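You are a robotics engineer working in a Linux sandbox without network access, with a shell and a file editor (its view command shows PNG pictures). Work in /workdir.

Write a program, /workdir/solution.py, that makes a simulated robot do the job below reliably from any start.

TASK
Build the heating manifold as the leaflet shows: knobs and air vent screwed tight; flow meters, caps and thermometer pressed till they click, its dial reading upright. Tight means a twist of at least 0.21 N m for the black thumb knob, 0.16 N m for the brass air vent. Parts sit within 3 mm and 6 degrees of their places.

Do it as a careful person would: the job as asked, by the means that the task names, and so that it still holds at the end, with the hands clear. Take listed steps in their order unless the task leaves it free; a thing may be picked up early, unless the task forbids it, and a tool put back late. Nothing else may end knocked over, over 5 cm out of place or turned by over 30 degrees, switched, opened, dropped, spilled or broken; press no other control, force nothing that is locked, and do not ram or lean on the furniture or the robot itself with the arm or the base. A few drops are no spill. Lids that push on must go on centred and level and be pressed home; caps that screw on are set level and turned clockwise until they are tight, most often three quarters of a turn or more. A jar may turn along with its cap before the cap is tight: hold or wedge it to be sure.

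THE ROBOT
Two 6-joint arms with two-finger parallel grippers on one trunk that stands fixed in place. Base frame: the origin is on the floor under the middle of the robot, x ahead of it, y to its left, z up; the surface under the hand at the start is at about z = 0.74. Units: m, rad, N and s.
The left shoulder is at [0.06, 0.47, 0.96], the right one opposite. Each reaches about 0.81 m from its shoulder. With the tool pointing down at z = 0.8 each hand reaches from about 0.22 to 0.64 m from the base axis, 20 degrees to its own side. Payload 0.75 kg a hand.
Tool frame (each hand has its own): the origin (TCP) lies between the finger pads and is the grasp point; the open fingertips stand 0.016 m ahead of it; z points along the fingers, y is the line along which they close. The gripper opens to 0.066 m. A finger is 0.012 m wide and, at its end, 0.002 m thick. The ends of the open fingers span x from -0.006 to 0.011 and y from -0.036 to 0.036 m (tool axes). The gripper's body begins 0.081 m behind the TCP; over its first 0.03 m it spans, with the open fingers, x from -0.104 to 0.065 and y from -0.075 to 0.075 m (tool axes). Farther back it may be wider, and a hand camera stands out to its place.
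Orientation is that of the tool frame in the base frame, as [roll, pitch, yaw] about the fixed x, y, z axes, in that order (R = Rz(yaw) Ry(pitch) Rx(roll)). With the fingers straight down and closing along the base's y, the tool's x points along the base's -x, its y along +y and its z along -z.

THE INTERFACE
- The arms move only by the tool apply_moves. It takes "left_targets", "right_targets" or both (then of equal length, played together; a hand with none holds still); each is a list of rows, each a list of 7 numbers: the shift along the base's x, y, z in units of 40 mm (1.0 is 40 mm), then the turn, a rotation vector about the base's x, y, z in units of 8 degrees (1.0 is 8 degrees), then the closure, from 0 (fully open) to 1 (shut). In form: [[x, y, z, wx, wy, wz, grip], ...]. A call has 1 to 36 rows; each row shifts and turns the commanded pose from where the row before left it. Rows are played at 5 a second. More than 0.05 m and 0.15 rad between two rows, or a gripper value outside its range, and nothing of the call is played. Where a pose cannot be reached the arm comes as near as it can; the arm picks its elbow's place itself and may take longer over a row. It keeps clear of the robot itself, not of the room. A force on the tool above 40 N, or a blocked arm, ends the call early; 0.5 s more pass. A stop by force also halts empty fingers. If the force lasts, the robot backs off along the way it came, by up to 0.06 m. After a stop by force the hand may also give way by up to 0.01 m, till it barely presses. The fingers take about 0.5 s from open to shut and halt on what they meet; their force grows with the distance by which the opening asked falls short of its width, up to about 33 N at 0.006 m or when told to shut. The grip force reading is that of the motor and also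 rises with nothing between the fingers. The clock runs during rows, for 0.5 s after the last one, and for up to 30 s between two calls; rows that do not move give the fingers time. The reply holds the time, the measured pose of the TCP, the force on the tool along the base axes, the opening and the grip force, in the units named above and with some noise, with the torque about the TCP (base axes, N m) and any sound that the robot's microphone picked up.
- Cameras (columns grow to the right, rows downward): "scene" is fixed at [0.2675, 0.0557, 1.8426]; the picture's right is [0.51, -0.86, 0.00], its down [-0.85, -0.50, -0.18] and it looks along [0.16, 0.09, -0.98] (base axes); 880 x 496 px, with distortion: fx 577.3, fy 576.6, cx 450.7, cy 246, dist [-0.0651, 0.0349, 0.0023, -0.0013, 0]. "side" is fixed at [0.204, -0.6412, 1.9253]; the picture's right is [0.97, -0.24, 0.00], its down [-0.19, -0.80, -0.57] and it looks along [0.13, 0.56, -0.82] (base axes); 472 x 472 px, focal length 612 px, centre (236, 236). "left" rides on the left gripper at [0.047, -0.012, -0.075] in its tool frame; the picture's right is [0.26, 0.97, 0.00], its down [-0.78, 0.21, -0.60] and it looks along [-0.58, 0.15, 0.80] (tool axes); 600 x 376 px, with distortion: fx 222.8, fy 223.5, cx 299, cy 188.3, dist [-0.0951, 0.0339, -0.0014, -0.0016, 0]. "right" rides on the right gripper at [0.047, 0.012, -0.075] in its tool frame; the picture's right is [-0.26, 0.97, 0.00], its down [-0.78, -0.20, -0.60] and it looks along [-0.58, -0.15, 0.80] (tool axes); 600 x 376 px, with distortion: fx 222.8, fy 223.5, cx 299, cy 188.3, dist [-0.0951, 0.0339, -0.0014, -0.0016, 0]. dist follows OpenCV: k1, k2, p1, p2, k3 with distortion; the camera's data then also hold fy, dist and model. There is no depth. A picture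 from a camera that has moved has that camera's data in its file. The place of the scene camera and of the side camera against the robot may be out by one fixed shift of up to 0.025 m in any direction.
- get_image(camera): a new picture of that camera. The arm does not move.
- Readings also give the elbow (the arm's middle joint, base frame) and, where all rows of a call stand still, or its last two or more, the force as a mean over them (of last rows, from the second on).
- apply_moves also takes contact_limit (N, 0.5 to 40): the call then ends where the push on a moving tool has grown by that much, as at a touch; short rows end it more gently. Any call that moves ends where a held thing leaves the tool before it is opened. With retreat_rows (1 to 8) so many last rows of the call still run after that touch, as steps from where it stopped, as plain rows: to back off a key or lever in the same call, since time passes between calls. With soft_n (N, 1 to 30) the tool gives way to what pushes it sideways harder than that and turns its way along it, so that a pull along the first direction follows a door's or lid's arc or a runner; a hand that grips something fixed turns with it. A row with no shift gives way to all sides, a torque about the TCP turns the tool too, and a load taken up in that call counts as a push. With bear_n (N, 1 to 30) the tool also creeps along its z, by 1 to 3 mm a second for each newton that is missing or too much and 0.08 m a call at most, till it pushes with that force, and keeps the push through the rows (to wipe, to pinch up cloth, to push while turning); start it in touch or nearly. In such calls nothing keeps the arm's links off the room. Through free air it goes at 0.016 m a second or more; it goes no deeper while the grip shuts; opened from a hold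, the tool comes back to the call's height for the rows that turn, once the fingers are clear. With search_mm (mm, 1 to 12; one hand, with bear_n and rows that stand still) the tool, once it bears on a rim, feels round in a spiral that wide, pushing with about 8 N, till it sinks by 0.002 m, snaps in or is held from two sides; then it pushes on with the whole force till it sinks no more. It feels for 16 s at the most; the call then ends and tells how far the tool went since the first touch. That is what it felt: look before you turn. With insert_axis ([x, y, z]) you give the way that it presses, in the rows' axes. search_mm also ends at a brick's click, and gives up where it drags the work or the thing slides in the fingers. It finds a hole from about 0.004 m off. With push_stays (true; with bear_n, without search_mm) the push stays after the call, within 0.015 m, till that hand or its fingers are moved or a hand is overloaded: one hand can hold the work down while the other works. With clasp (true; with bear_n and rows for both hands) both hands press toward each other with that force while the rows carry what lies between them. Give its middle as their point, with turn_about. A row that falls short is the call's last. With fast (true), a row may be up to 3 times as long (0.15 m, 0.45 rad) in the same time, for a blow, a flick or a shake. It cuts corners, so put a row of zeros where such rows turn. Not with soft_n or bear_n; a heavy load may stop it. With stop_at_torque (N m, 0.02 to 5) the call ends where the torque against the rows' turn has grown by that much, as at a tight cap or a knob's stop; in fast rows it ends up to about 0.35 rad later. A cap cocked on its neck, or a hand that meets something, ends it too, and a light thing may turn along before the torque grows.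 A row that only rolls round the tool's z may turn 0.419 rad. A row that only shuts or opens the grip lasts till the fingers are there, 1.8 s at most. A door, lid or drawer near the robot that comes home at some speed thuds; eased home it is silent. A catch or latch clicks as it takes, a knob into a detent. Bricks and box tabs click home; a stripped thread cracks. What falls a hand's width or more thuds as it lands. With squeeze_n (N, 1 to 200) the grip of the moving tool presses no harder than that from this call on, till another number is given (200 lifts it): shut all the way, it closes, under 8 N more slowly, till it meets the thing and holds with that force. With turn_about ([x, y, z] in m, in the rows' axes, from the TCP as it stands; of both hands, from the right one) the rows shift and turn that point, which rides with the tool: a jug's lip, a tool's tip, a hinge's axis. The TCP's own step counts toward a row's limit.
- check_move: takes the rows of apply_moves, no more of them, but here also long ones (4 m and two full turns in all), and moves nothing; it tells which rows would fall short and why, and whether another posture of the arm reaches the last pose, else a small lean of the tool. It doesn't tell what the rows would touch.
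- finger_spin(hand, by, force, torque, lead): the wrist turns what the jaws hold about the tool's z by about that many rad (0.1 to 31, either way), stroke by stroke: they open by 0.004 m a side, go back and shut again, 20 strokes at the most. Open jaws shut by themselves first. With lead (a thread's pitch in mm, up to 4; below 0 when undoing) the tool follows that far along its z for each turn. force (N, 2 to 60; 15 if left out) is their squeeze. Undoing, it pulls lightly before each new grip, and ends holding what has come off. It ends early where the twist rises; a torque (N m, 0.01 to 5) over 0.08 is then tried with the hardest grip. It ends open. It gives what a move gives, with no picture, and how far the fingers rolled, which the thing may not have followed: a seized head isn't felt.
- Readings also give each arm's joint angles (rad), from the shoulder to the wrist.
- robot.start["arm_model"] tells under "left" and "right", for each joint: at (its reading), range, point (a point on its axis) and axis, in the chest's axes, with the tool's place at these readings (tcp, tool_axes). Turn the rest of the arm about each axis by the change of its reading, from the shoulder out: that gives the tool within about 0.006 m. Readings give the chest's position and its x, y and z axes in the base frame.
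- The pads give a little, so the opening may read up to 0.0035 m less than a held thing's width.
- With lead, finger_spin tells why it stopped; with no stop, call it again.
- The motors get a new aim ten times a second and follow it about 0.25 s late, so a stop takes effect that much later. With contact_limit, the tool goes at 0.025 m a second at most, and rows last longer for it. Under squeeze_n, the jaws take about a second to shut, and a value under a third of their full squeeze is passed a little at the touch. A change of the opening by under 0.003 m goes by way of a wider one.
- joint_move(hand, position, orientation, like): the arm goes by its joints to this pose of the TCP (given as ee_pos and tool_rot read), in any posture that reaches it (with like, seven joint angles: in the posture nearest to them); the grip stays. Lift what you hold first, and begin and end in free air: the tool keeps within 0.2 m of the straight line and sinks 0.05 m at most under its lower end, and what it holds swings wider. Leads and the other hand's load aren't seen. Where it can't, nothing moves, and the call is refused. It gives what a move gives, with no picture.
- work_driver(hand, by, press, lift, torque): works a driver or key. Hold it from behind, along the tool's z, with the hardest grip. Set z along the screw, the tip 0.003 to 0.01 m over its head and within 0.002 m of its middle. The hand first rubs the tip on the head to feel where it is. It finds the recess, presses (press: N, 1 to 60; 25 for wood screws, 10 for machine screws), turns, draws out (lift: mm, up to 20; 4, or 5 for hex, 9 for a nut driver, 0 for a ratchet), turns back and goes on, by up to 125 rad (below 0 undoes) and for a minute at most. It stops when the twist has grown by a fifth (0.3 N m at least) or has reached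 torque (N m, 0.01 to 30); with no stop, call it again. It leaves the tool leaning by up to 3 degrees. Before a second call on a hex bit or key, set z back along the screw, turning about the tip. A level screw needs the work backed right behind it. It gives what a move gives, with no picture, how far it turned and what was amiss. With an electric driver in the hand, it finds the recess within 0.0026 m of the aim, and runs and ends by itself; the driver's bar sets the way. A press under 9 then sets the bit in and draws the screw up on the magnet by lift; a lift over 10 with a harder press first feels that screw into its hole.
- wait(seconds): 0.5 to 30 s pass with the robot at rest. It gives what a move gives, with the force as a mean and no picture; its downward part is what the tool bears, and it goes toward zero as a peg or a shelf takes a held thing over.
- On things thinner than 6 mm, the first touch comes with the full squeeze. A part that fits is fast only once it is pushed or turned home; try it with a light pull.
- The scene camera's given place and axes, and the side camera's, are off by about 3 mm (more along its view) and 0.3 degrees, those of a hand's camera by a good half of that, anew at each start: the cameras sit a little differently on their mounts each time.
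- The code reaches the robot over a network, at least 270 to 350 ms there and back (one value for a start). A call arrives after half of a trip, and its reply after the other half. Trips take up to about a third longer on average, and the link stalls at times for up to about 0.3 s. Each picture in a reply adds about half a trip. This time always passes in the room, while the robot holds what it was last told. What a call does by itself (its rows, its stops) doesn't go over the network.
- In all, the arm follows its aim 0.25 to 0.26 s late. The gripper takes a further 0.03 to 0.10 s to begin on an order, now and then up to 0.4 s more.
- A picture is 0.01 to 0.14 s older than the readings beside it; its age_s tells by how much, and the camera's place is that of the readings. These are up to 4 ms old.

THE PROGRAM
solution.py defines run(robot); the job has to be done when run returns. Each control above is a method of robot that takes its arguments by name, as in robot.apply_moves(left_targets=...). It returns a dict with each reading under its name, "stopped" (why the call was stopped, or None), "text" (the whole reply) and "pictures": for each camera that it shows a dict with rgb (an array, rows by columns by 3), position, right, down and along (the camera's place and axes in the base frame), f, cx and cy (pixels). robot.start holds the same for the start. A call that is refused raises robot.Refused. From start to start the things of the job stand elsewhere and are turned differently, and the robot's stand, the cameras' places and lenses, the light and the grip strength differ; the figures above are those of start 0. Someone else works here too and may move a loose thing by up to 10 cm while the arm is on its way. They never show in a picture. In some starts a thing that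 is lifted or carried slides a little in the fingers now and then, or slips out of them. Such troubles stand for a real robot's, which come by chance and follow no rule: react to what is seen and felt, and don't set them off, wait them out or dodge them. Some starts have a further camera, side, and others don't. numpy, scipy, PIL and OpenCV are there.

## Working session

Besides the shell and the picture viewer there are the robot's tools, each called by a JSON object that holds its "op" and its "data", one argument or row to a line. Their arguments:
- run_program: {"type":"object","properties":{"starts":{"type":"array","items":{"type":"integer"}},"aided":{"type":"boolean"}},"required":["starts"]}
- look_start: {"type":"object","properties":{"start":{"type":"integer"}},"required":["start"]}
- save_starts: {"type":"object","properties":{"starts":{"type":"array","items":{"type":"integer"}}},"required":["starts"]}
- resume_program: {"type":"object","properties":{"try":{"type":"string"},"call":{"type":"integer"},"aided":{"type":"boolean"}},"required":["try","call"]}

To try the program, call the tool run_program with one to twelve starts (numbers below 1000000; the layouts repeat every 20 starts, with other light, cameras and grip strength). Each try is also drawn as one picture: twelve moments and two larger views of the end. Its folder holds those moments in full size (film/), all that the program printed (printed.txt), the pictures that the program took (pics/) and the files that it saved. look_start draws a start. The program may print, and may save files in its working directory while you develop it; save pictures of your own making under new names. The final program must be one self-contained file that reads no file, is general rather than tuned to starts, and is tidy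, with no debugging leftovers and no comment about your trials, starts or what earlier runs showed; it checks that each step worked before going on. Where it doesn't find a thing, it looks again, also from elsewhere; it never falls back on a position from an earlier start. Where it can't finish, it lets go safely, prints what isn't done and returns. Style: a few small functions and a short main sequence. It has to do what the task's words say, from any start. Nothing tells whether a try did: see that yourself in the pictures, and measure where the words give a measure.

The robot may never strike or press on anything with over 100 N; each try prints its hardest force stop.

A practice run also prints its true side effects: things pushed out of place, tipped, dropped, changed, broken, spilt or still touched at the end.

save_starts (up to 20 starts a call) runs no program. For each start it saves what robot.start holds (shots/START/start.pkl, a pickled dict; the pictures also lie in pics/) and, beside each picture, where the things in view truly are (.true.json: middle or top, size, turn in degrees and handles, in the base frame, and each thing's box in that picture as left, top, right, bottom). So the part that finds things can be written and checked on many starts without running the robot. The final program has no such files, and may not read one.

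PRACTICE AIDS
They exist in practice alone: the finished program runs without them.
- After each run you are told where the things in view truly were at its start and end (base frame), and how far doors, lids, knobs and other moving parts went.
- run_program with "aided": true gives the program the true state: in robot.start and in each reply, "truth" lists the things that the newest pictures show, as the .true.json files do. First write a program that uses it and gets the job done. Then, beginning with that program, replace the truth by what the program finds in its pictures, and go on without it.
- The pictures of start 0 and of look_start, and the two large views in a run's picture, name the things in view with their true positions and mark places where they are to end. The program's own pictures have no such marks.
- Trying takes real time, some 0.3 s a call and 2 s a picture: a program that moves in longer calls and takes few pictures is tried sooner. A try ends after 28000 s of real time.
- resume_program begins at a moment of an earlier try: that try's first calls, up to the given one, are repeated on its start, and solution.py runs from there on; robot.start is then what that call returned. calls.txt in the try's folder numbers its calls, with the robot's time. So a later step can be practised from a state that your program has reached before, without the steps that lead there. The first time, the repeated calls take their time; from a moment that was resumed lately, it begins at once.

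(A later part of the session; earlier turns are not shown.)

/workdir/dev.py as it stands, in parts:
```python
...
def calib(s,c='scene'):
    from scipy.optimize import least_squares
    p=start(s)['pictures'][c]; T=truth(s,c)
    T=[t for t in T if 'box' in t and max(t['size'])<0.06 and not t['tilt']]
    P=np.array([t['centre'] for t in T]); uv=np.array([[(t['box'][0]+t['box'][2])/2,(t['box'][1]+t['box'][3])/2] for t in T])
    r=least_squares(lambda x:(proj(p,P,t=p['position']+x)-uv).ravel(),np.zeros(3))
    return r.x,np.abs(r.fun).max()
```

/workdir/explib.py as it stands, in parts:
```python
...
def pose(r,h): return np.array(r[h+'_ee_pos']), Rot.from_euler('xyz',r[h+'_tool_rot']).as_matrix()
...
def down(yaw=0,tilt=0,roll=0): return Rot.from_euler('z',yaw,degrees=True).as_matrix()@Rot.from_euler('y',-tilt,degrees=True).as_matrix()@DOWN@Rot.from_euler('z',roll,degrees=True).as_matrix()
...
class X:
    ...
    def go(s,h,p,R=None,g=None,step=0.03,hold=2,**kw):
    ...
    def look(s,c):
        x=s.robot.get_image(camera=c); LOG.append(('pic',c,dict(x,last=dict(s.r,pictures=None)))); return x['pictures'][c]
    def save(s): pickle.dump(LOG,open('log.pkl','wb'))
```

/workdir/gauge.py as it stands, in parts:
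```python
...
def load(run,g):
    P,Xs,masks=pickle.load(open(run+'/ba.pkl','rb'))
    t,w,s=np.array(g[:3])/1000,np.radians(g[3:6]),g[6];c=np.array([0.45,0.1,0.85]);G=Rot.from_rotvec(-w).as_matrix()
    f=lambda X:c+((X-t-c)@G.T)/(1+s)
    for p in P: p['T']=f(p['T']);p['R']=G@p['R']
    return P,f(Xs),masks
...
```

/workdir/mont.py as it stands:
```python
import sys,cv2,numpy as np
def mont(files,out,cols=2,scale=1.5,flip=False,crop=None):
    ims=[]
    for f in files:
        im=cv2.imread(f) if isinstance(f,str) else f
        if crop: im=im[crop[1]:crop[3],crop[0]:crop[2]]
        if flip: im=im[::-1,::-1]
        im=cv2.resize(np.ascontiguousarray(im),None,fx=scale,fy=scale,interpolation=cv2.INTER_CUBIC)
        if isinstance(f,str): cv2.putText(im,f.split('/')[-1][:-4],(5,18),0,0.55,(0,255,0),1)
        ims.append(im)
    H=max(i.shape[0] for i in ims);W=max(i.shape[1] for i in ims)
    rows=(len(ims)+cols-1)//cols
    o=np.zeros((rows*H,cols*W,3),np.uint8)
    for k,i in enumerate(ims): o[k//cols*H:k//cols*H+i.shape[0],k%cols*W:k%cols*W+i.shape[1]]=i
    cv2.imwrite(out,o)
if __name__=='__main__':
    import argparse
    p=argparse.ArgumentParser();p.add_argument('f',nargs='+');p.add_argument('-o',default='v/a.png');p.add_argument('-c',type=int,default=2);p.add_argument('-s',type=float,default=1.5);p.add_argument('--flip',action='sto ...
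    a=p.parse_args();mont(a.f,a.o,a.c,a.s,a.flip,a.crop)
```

View /workdir/v/a.png

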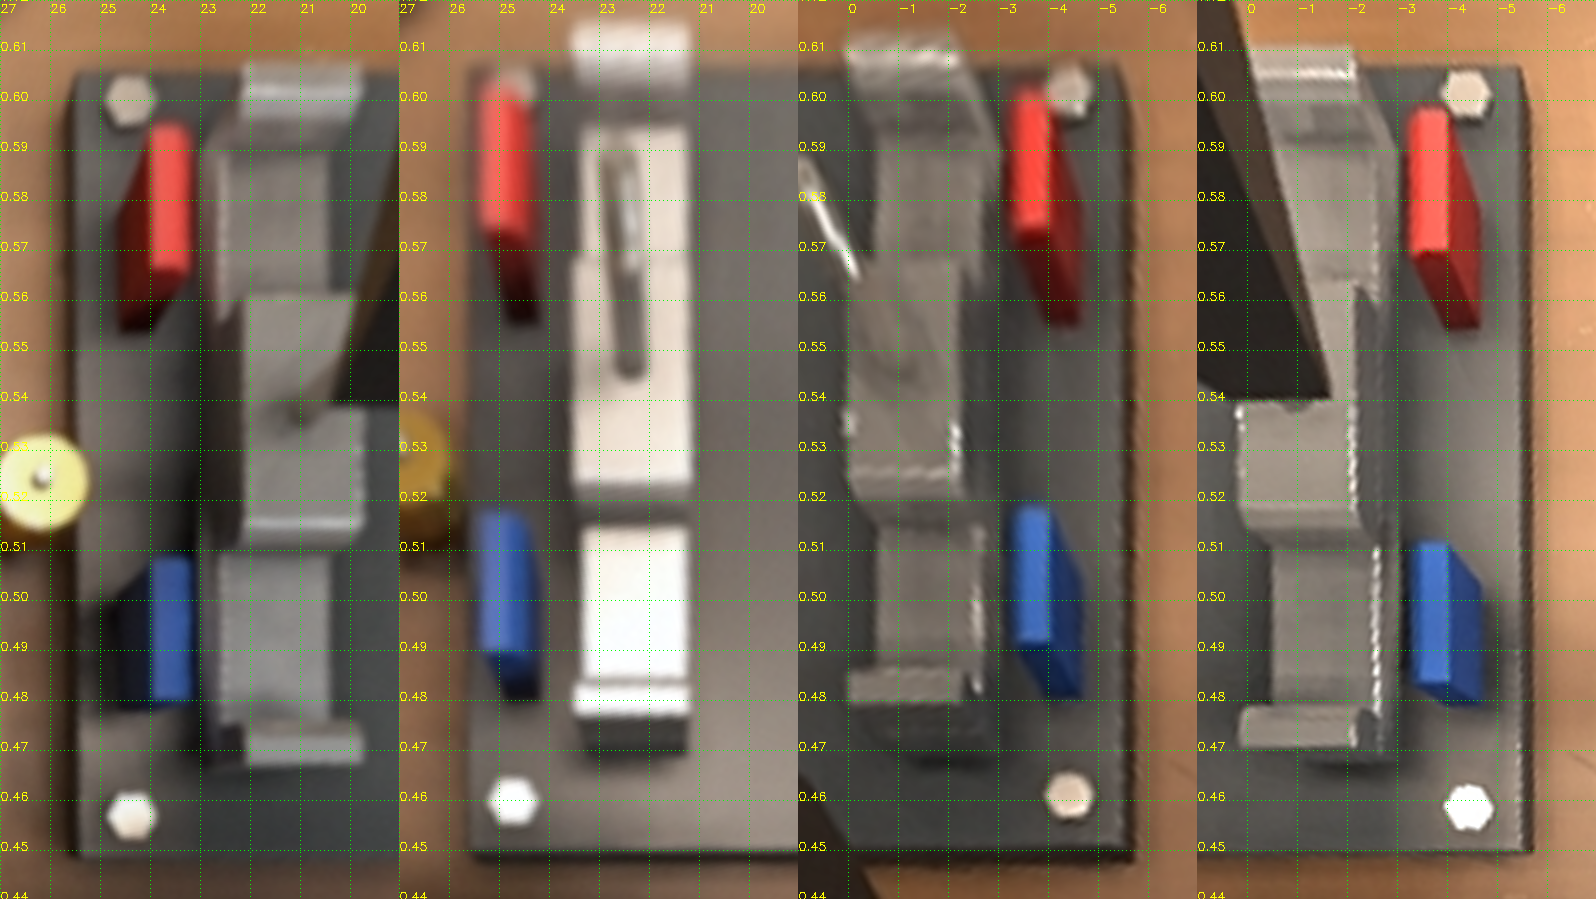

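```bash
cd /workdir; cat >> explib.py <<'EOF'
def goto(x,h,p,R,n=2):
    """closed loop on the reading"""
    for i in range(n):
        q,Q=pose(x.r,h); x.cmd[h]=(q,Q)
        if i and np.linalg.norm(q-p)<0.003: break
        x.go(h,p,R)
EOF
cat > exp.py <<'EOF'
def run(robot):
    x=X(robot)
    x.go('right',[0.40,-0.50,0.90],down(0))
    x.go('left',[0.30,0.55,1.05],down(0))
    for g in(0,0.3,0.55,0.8,1.0):
        x.go('right',[0.40,-0.50,0.90],g=g,hold=5); x.look('right')
    x.go('right',[0.40,-0.50,0.90],g=0,hold=5)
    def view(h,c,yaw,t,z,back=0.0):
        d=np.array([np.cos(np.radians(yaw)),np.sin(np.radians(yaw))])
        k=(z-c[2])*np.tan(np.radians(t+8))+back
        p=np.r_[np.array(c[:2])-k*d,z]
        q,Q=pose(x.r,h)
        if np.linalg.norm(q[:2]-p[:2])>0.05 and min(z,q[2])<0.86:
            goto(x,h,np.r_[q[:2],max(q[2],0.88)],Q,1); goto(x,h,np.r_[p[:2],0.88],down(yaw,t),1)
        goto(x,h,p,down(yaw,t)); x.look(h)
    for c,vs in[((0.515,-0.217,0.757),[(20,30,0.81),(-10,0,0.81)]),((0.64,-0.092,0.75),[(30,35,0.795),(50,45,0.79)]),((0.5,-0.119,0.747),[(60,30,0.80),(90,30,0.80),(90,0,0.80)]),((0.331,-0.21,0.747),[(20,35,0.79),(20,0,0.79),(90,30,0.79)]),
                ((0.29,-0.05,0.76),[(0,30,0.825),(90,35,0.82),(0,0,0.83)]),((0.374,0.02,0.76),[(10,30,0.83),(90,30,0.83),(60,0,0.83)]),((0.528,-0.018,0.77),[(85,35,0.84),(40,35,0.85),(10,35,0.85)])]:
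        for v in vs: view('right',c,*v)
    goto(x,'right',[0.35,-0.2,0.95],down(60),1);goto(x,'right',[0.30,-0.50,1.05],down(0),1)
    goto(x,'left',[0.40,0.45,0.9],down(0),1)
    for c,vs in[((0.527,0.47,0.775),[(0,35,0.84),(-50,35,0.84),(0,0,0.86)]),((0.367,0.492,0.754),[(0,30,0.795),(-40,30,0.79),(0,0,0.80)]),((0.286,0.43,0.77),[(-10,15,0.83),(-60,20,0.83)]),((0.635,0.283,0.77),[(-20,35,0.82),(-20,10,0.83),(-60,35,0.82)]),
                ((0.35,0.26,0.75),[(-40,0,0.83),(-90,20,0.83)]),((0.374,0.19,0.76),[(0,20,0.83),(-90,30,0.83),(-130,20,0.83)]),((0.29,0.13,0.76),[(-20,20,0.83),(-90,30,0.83),(-130,25,0.83)]),((0.528,0.22,0.77),[(-90,35,0.845),(-40,30,0.85),(0,30,0.85),(60,20,0.85)]),((0.45,0.35,0.755),[(-40,0,0.88),(0,30,0.84)])]:
        for v in vs: view('left',c,*v)
    goto(x,'left',[0.38,0.25,0.95],down(-90,30),1)
    goto(x,'left',[0.38,0.14,0.97],down(-90,50))
    for yaw in(0,90,45,180-45):
        goto(x,'right',[0.38,-0.06,0.95],down(yaw)); x.look('left')
    for g in(0,0.3,0.55,0.8,1.0):
        x.go('left',x.cmd['left'][0],g=g,hold=5); x.look('left')
    x.save()
EOF
cat explib.py exp.py > solution.py
```

```text
(no output)
```

{"op": "run_program", "data": {
  "starts": [20]
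}}

```text
start 20: the program ran to its end; ended at 384 s after 218 calls; force stops 0; side effects: none; picture: runs/005_start20/film.png
truly, at the start (base frame, m): red-banded supply bar middle [0.374, 0.113, 0.762], turned -92.0 degrees; blue-banded return bar middle [0.29, 0.049, 0.762], turned -86.0 degrees; clamp bridge middle [0.331, -0.21, 0.747], turned 17.0 degrees; clamp bridge middle [0.5, -0.119, 0.747], turned 98.0 degrees; brass valve insert middle [0.367, 0.492, 0.754], turned -83.0 degrees; brass valve insert middle [0.518, 0.265, 0.754], turned -8.0 degrees; brass valve insert middle [0.428, 0.056, 0.754], turned -10.0 degrees; brass valve insert middle [0.468, 0.516, 0.754], turned -95.0 degrees; black thumb knob middle [0.644, -0.203, 0.749], turned 107.0 degrees; black thumb knob middle [0.64, -0.092, 0.749], turned -36.0 degrees; flow meter middle [0.255, 0.349, 0.769], turned 24.0 degrees; blue valve cap middle [0.515, -0.217, 0.757], turned -168.0 degrees; flow meter middle [0.271, 0.276, 0.769], turned 14.0 degrees; blue valve cap middle [0.639, 0.044, 0.757], turned -170.0 degrees; flow meter middle [0.286, 0.43, 0.769], turned -91.0 degrees; blue valve cap middle [0.41, -0.175, 0.757], turned -148.0 degrees
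truly, at the end (base frame, m): red-banded supply bar middle [0.374, 0.113, 0.762], turned -92.0 degrees; blue-banded return bar middle [0.278, 0.02, 0.762], turned -87.0 degrees; clamp bridge middle [0.331, -0.21, 0.747], turned 17.0 degrees; clamp bridge middle [0.5, -0.119, 0.747], turned 98.0 degrees; brass valve insert middle [0.367, 0.492, 0.754], turned -83.0 degrees; brass valve insert middle [0.518, 0.265, 0.754], turned -8.0 degrees; brass valve insert middle [0.428, 0.056, 0.754], turned -10.0 degrees; brass valve insert middle [0.468, 0.516, 0.754], turned -95.0 degrees; black thumb knob middle [0.644, -0.203, 0.749], turned 107.0 degrees; black thumb knob middle [0.64, -0.092, 0.749], turned -36.0 degrees; flow meter middle [0.255, 0.349, 0.769], turned 24.0 degrees; blue valve cap middle [0.515, -0.217, 0.757], turned -168.0 degrees; flow meter middle [0.271, 0.276, 0.769], turned 14.0 degrees; blue valve cap middle [0.639, 0.044, 0.757], turned -170.0 degrees; flow meter middle [0.286, 0.43, 0.769], turned -91.0 degrees; blue valve cap middle [0.41, -0.175, 0.757], turned -148.0 degrees
5067 0.1832 0.85  ] err mm [ 0.9  1.  -2.3] rot [0.17 0.31 0.27] None 323.6 F [-6.63, 5.65, 1.11] 0.0659
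left [0.5076 0.1842 0.88  ] err mm [ -3.6   3.1 -17.3] rot [1.29 1.43 0.18] None 326.0 F [2.12, -1.42, -5.48] 0.0659
left [0.4365 0.3613 0.88  ] err mm [ 1.4 -5.4 13.4] rot [-1.12  3.62  0.26] None 330.3 F [8.7, -2.67, -3.02] 0.0659
left [0.4365 0.3613 0.88  ] err mm [-1.2  1.3 -0.2] rot [-0.38  0.32  0.2 ] None 331.9 F [8.81, -2.27, -2.41] 0.0659
left [0.4353 0.3626 0.88  ] err mm [-0.1  0.1 -0.1] rot [0. 0. 0.] None 333.9 F [8.8, -2.28, -2.08] 0.0659
left [0.3836 0.35   0.88  ] err mm [1.8 2.4 4.6] rot [ 1.71 -0.43  0.79] None 336.7 F [6.69, -3.45, -3.06] 0.0659
left [0.3836 0.35   0.84  ] err mm [ 0.4 -3.   7. ] rot [-0.33 -0.88 -0.28] None 338.5 F [0.04, -1.15, 2.42] 0.0659
left [0.3836 0.35   0.84  ] err mm [ 0.2  0.  -0.9] rot [-0.28 -0.02  0.05] None 339.9 F [-0.43, -0.87, 3.22] 0.0659
left [0.38 0.25 0.95] err mm [-2.5  3.9 -5. ] rot [0.2  0.88 0.31] None 344.7 F [-5.69, 2.18, -0.36] 0.0659
left [0.38 0.14 0.97] err mm [0.4 0.1 0.1] rot [0.5  0.28 0.08] None 346.8 F [-5.88, 3.42, 0.97] 0.0659
right [ 0.38 -0.06  0.95] err mm [-0.7 -2.1 -2.9] rot [-0.89 -0.17 -0.04] None 351.3 F [-6.69, -8.65, -2.15] 0.0654
right [ 0.38 -0.06  0.95] err mm [-0.5  0.9 -1.3] rot [-0.09  0.   -0.03] None 352.8 F [-4.91, -6.29, -0.56] 0.0654
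right [ 0.38 -0.06  0.95] err mm [ 0.7 -1.  -0.7] rot [-0.17  1.58 -0.3 ] None 357.4 F [-7.42, -8.98, -1.95] 0.0654
right [ 0.38 -0.06  0.95] err mm [ 0.8 -1.4 -6.1] rot [-1.12  0.26  0.3 ] None 360.7 F [3.44, 3.93, 0.23] 0.0654
right [ 0.38 -0.06  0.95] err mm [ 0.  -0.9 -5.8] rot [-0.96  0.5   0.19] None 362.3 F [1.55, 1.8, -2.62] 0.0654
right [ 0.38 -0.06  0.95] err mm [-1.1  2.7 12.1] rot [ 0.55  2.53 -0.47] None 367.1 F [-8.2, -10.68, -2.82] 0.0654
right [ 0.38 -0.06  0.95] err mm [ 1.9 -0.8 -6.8] rot [-0.63  1.04  0.03] None 368.6 F [6.65, 8.86, 1.29] 0.0654
left [0.3804 0.1401 0.9701] err mm [ 1.7 -1.4  0.5] rot [-0.11 -0.22  0.15] None 371.3 F [-1.73, 1.02, 0.81] 0.0659
left [0.3804 0.1401 0.9701] err mm [ 1.7 -1.2  0.3] rot [ 0.   -0.22 -0.03] None 374.2 F [-0.51, 0.92, 0.51] 0.0462
left [0.3804 0.1401 0.9701] err mm [ 2.1 -1.5  0.9] rot [-0.17 -0.34 -0.  ] None 377.2 F [-3.04, 1.5, 0.96] 0.0303
left [0.3804 0.1401 0.9701] err mm [ 2.1 -1.4  0.6] rot [-0.17 -0.34 -0.11] None 380.1 F [-0.73, 0.73, 0.5] 0.0132
left [0.3804 0.1401 0.9701] err mm [ 2.2 -2.   1.1] rot [-0.4  -0.42 -0.14] None 383.1 F [-0.41, -0.06, 1.03] 0.0
```

```bash
cd /workdir; cat > /tmp/a.py <<'EOF'
from dev import *
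from mont import mont
L=pickle.load(open(f'runs/005_start20/log.pkl','rb'))
P=[(c,r['pictures'][c]) for k,c,r in L if k=='pic']
print(len(P))
def lab(i,crop=None):
    im=np.ascontiguousarray(P[i][1]['rgb'][...,::-1])
    if crop: im=np.ascontiguousarray(im[crop[1]:crop[3],crop[0]:crop[2]])
    cv2.putText(im,str(i),(5,14),0,0.5,(0,255,0),1);return im
mont([lab(i,(130,0,470,230)) for i in range(5,24)],'v/a.png',5,1.1)
mont([lab(i,(130,0,470,230)) for i in range(24,49)],'v/b.png',5,1.1)
mont([lab(i) for i in (0,2,4,49,50,51)],'v/c.png',3,1)
EOF
python3 - < /tmp/a.py
```

```text
58
```

View /workdir/v/a.png

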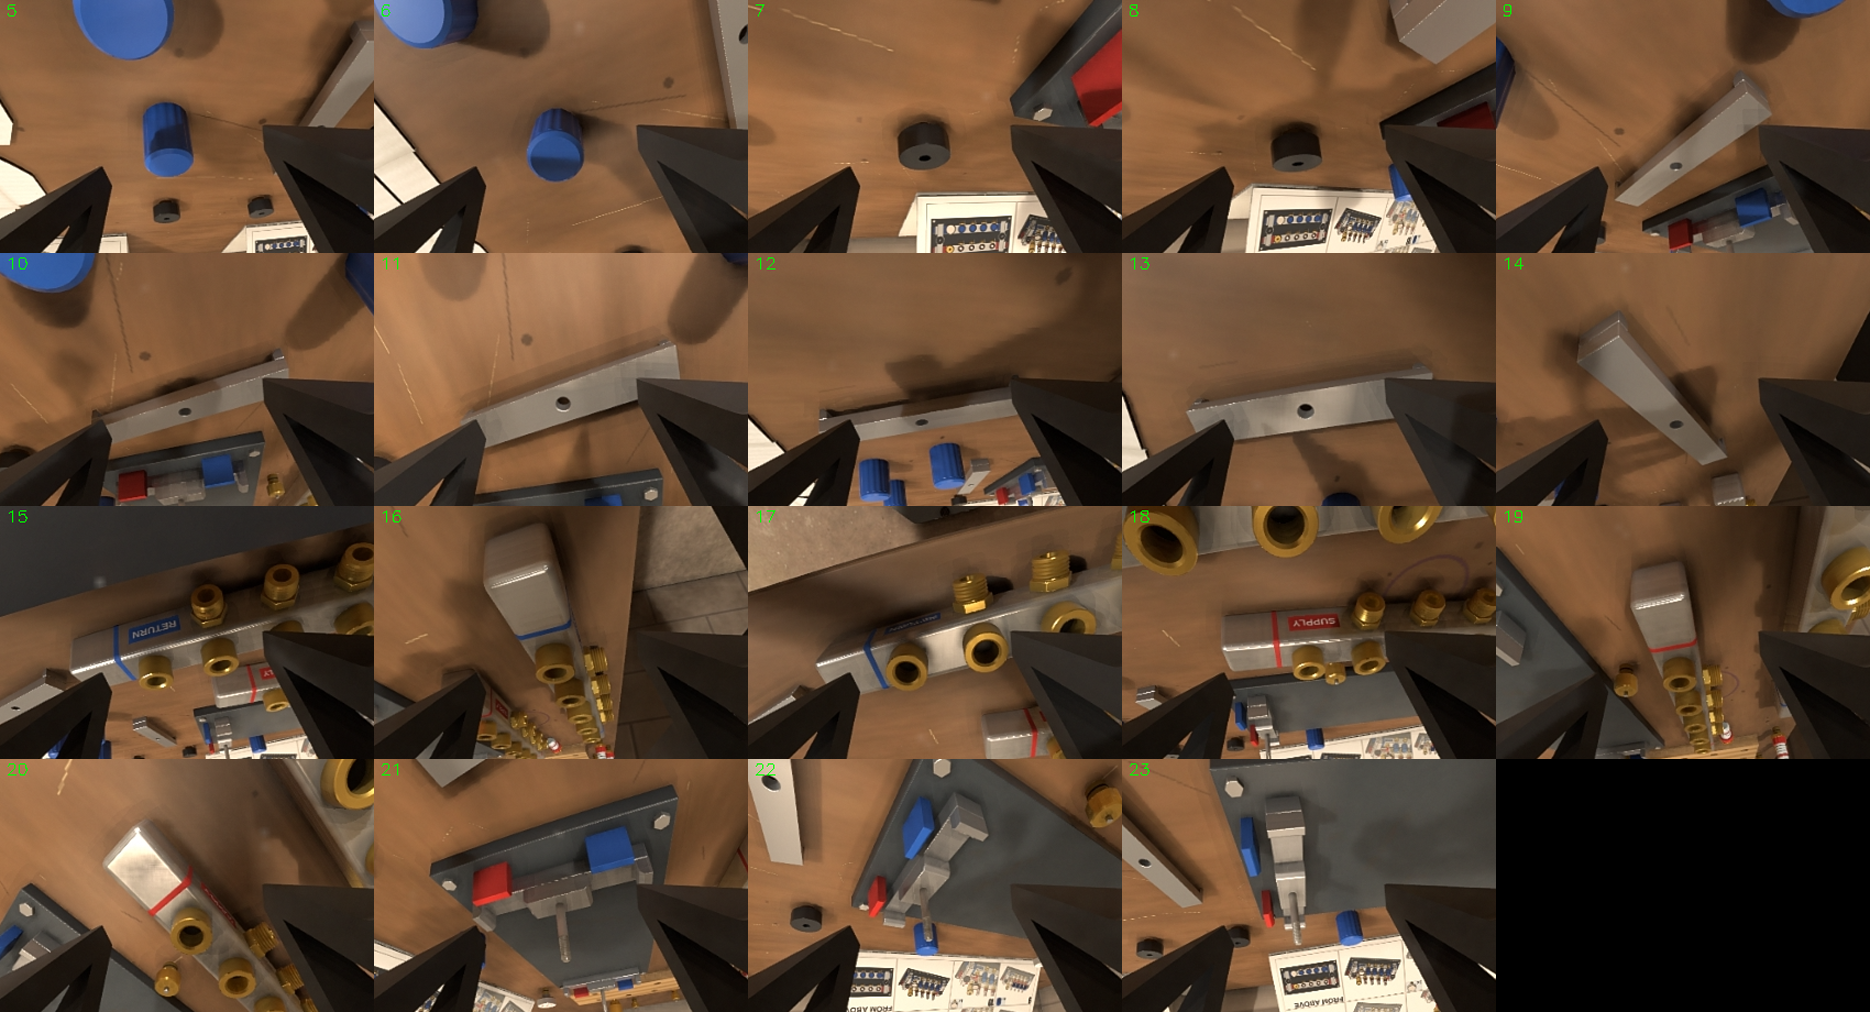

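View /workdir/v/b.png

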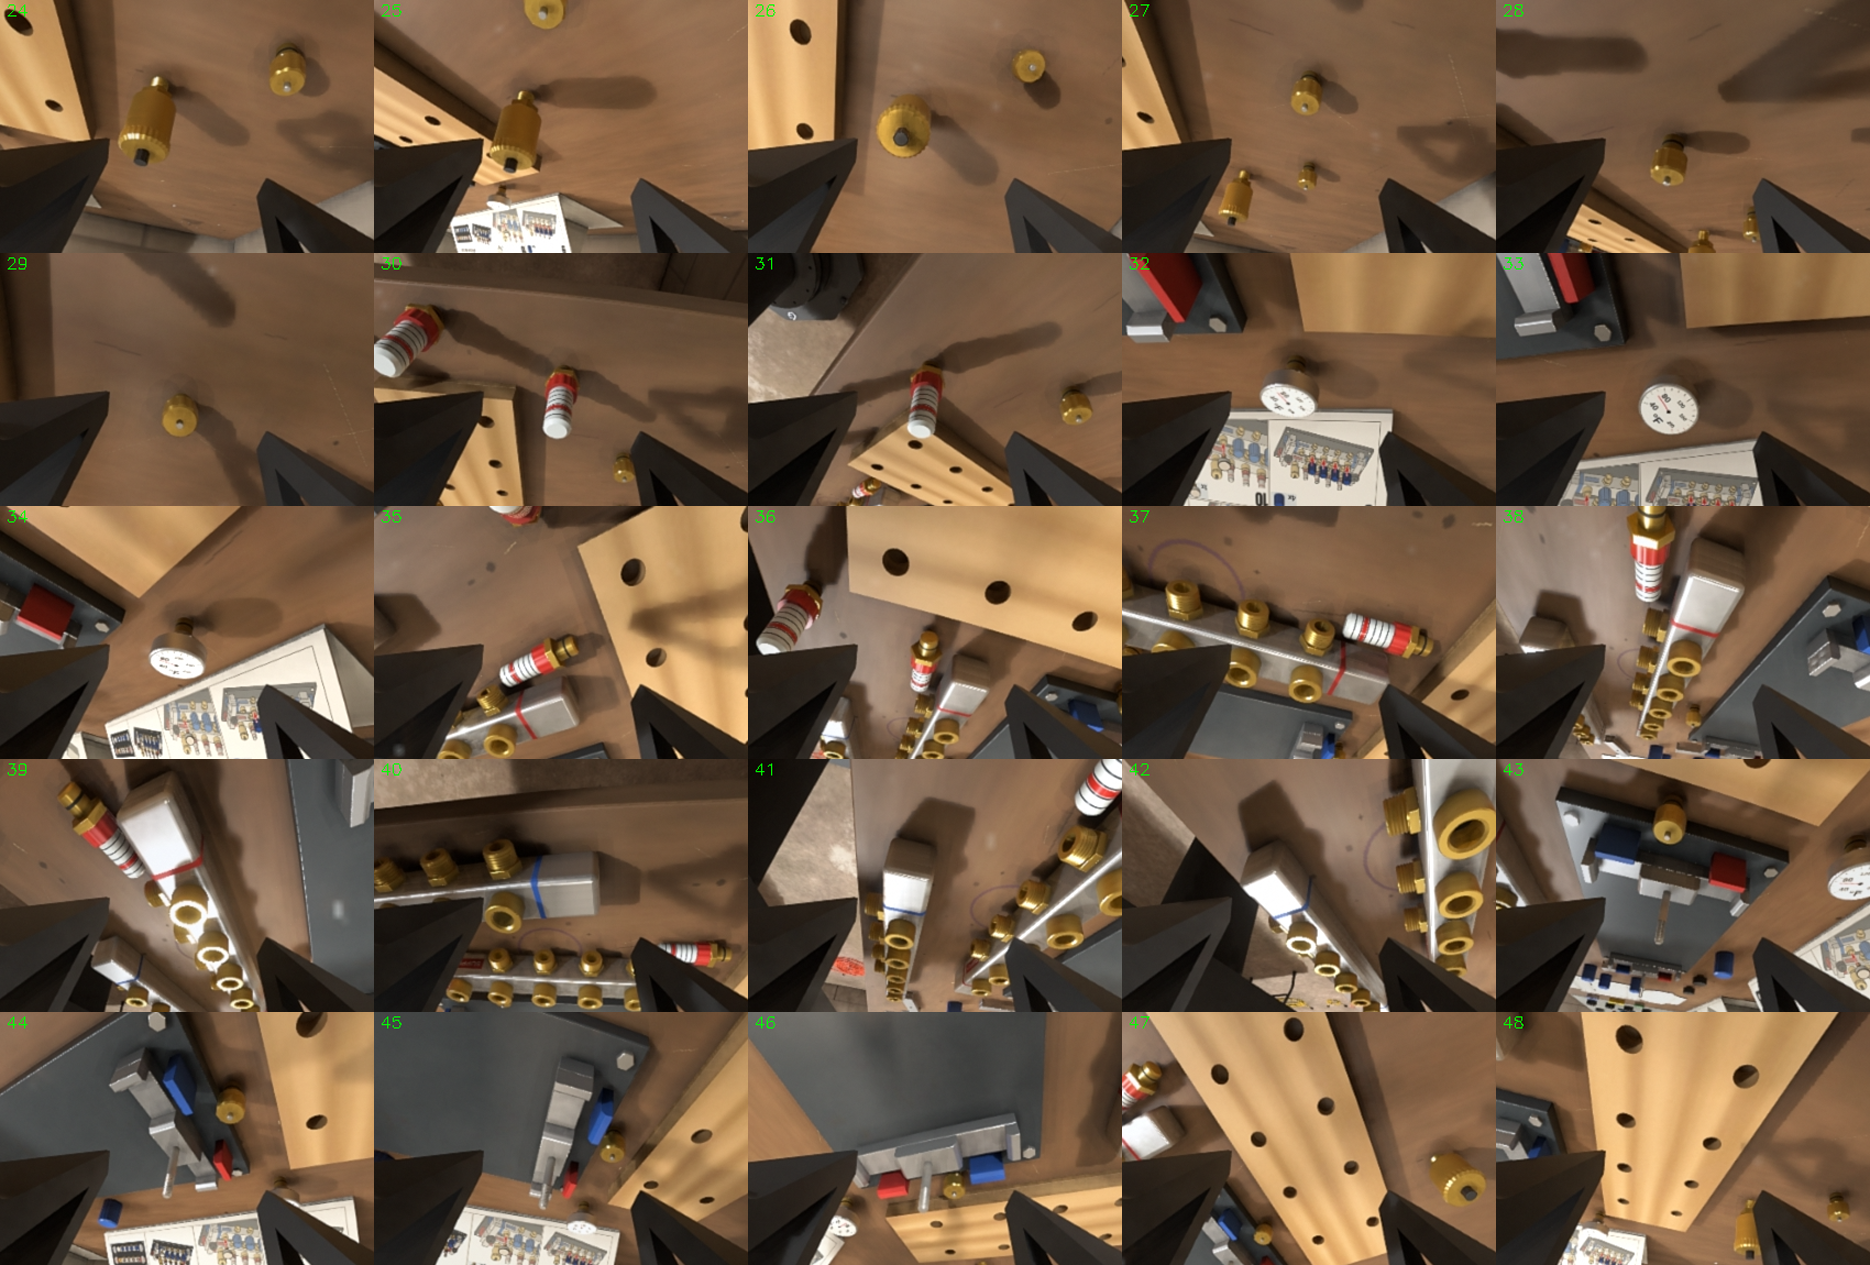

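View /workdir/v/c.png

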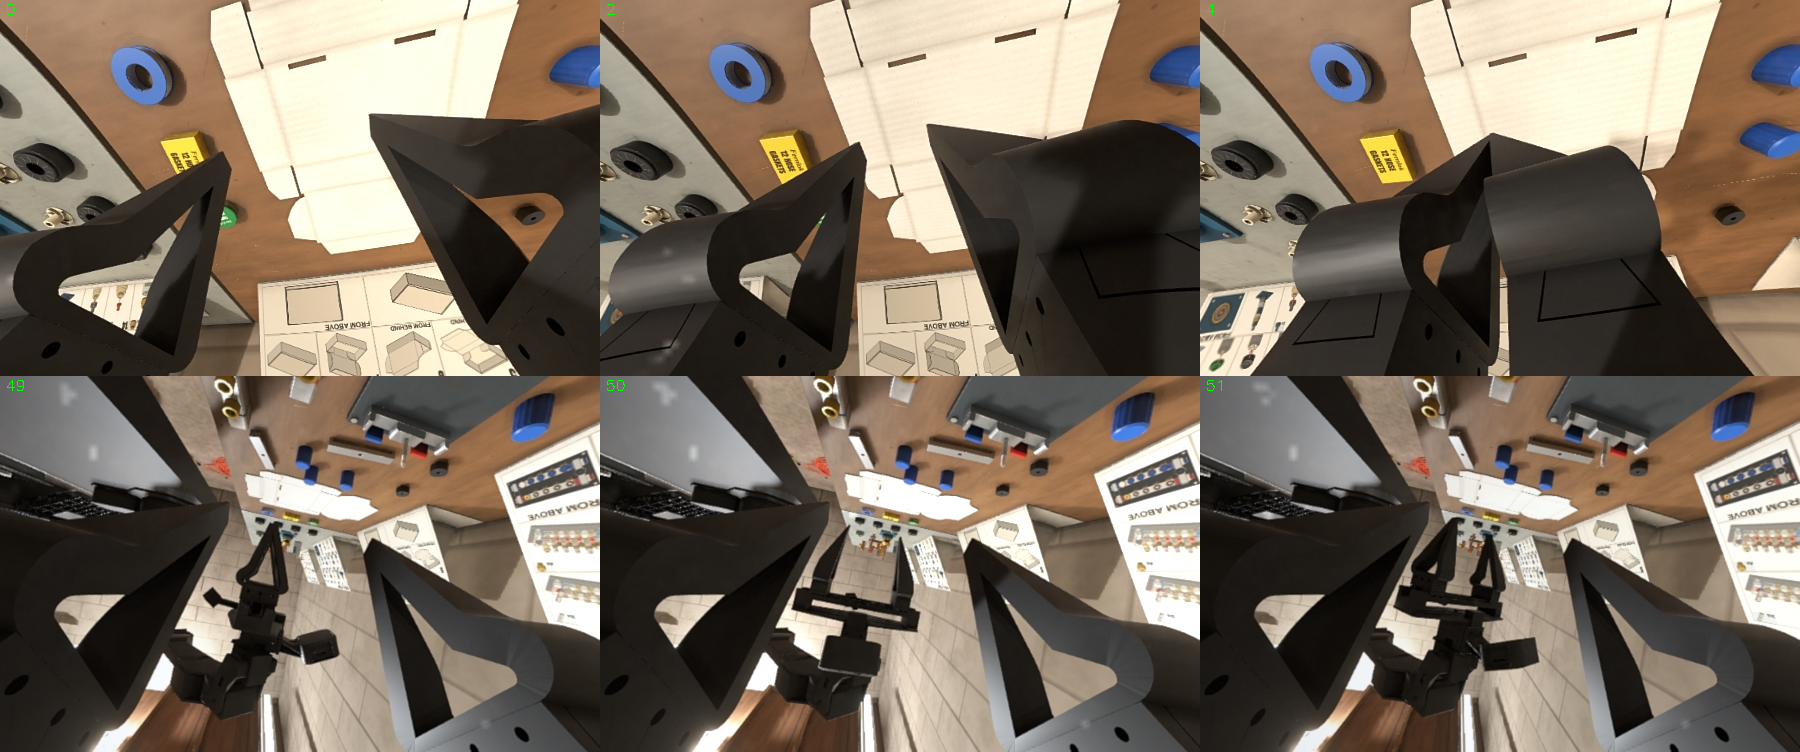

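```bash
cd /workdir; cat > /tmp/a.py <<'EOF'
from dev import *
from mont import mont
L=pickle.load(open(f'runs/005_start20/log.pkl','rb'))
P=[dict(r['pictures'][c],last=r['last']) for k,c,r in L if k=='pic']
def crop(i,c,s,g=1):
    im=P[i]['rgb'][c[1]:c[3],c[0]:c[2],::-1]
    im=(255*(im/255.)**g).astype(np.uint8)
    return cv2.resize(im,None,fx=s,fy=s,interpolation=cv2.INTER_CUBIC)
mont([crop(49,(190,130,350,320),3.2,0.5),crop(50,(180,130,340,320),3.2,0.5),crop(33,(245,105,325,185),7),crop(37,(320,70,420,150),6),crop(24,(215,55,315,160),5.8),crop(28,(250,105,330,185),7)],'v/a.png',3,1)
EOF
python3 - < /tmp/a.py
```

```text
(no output)
```

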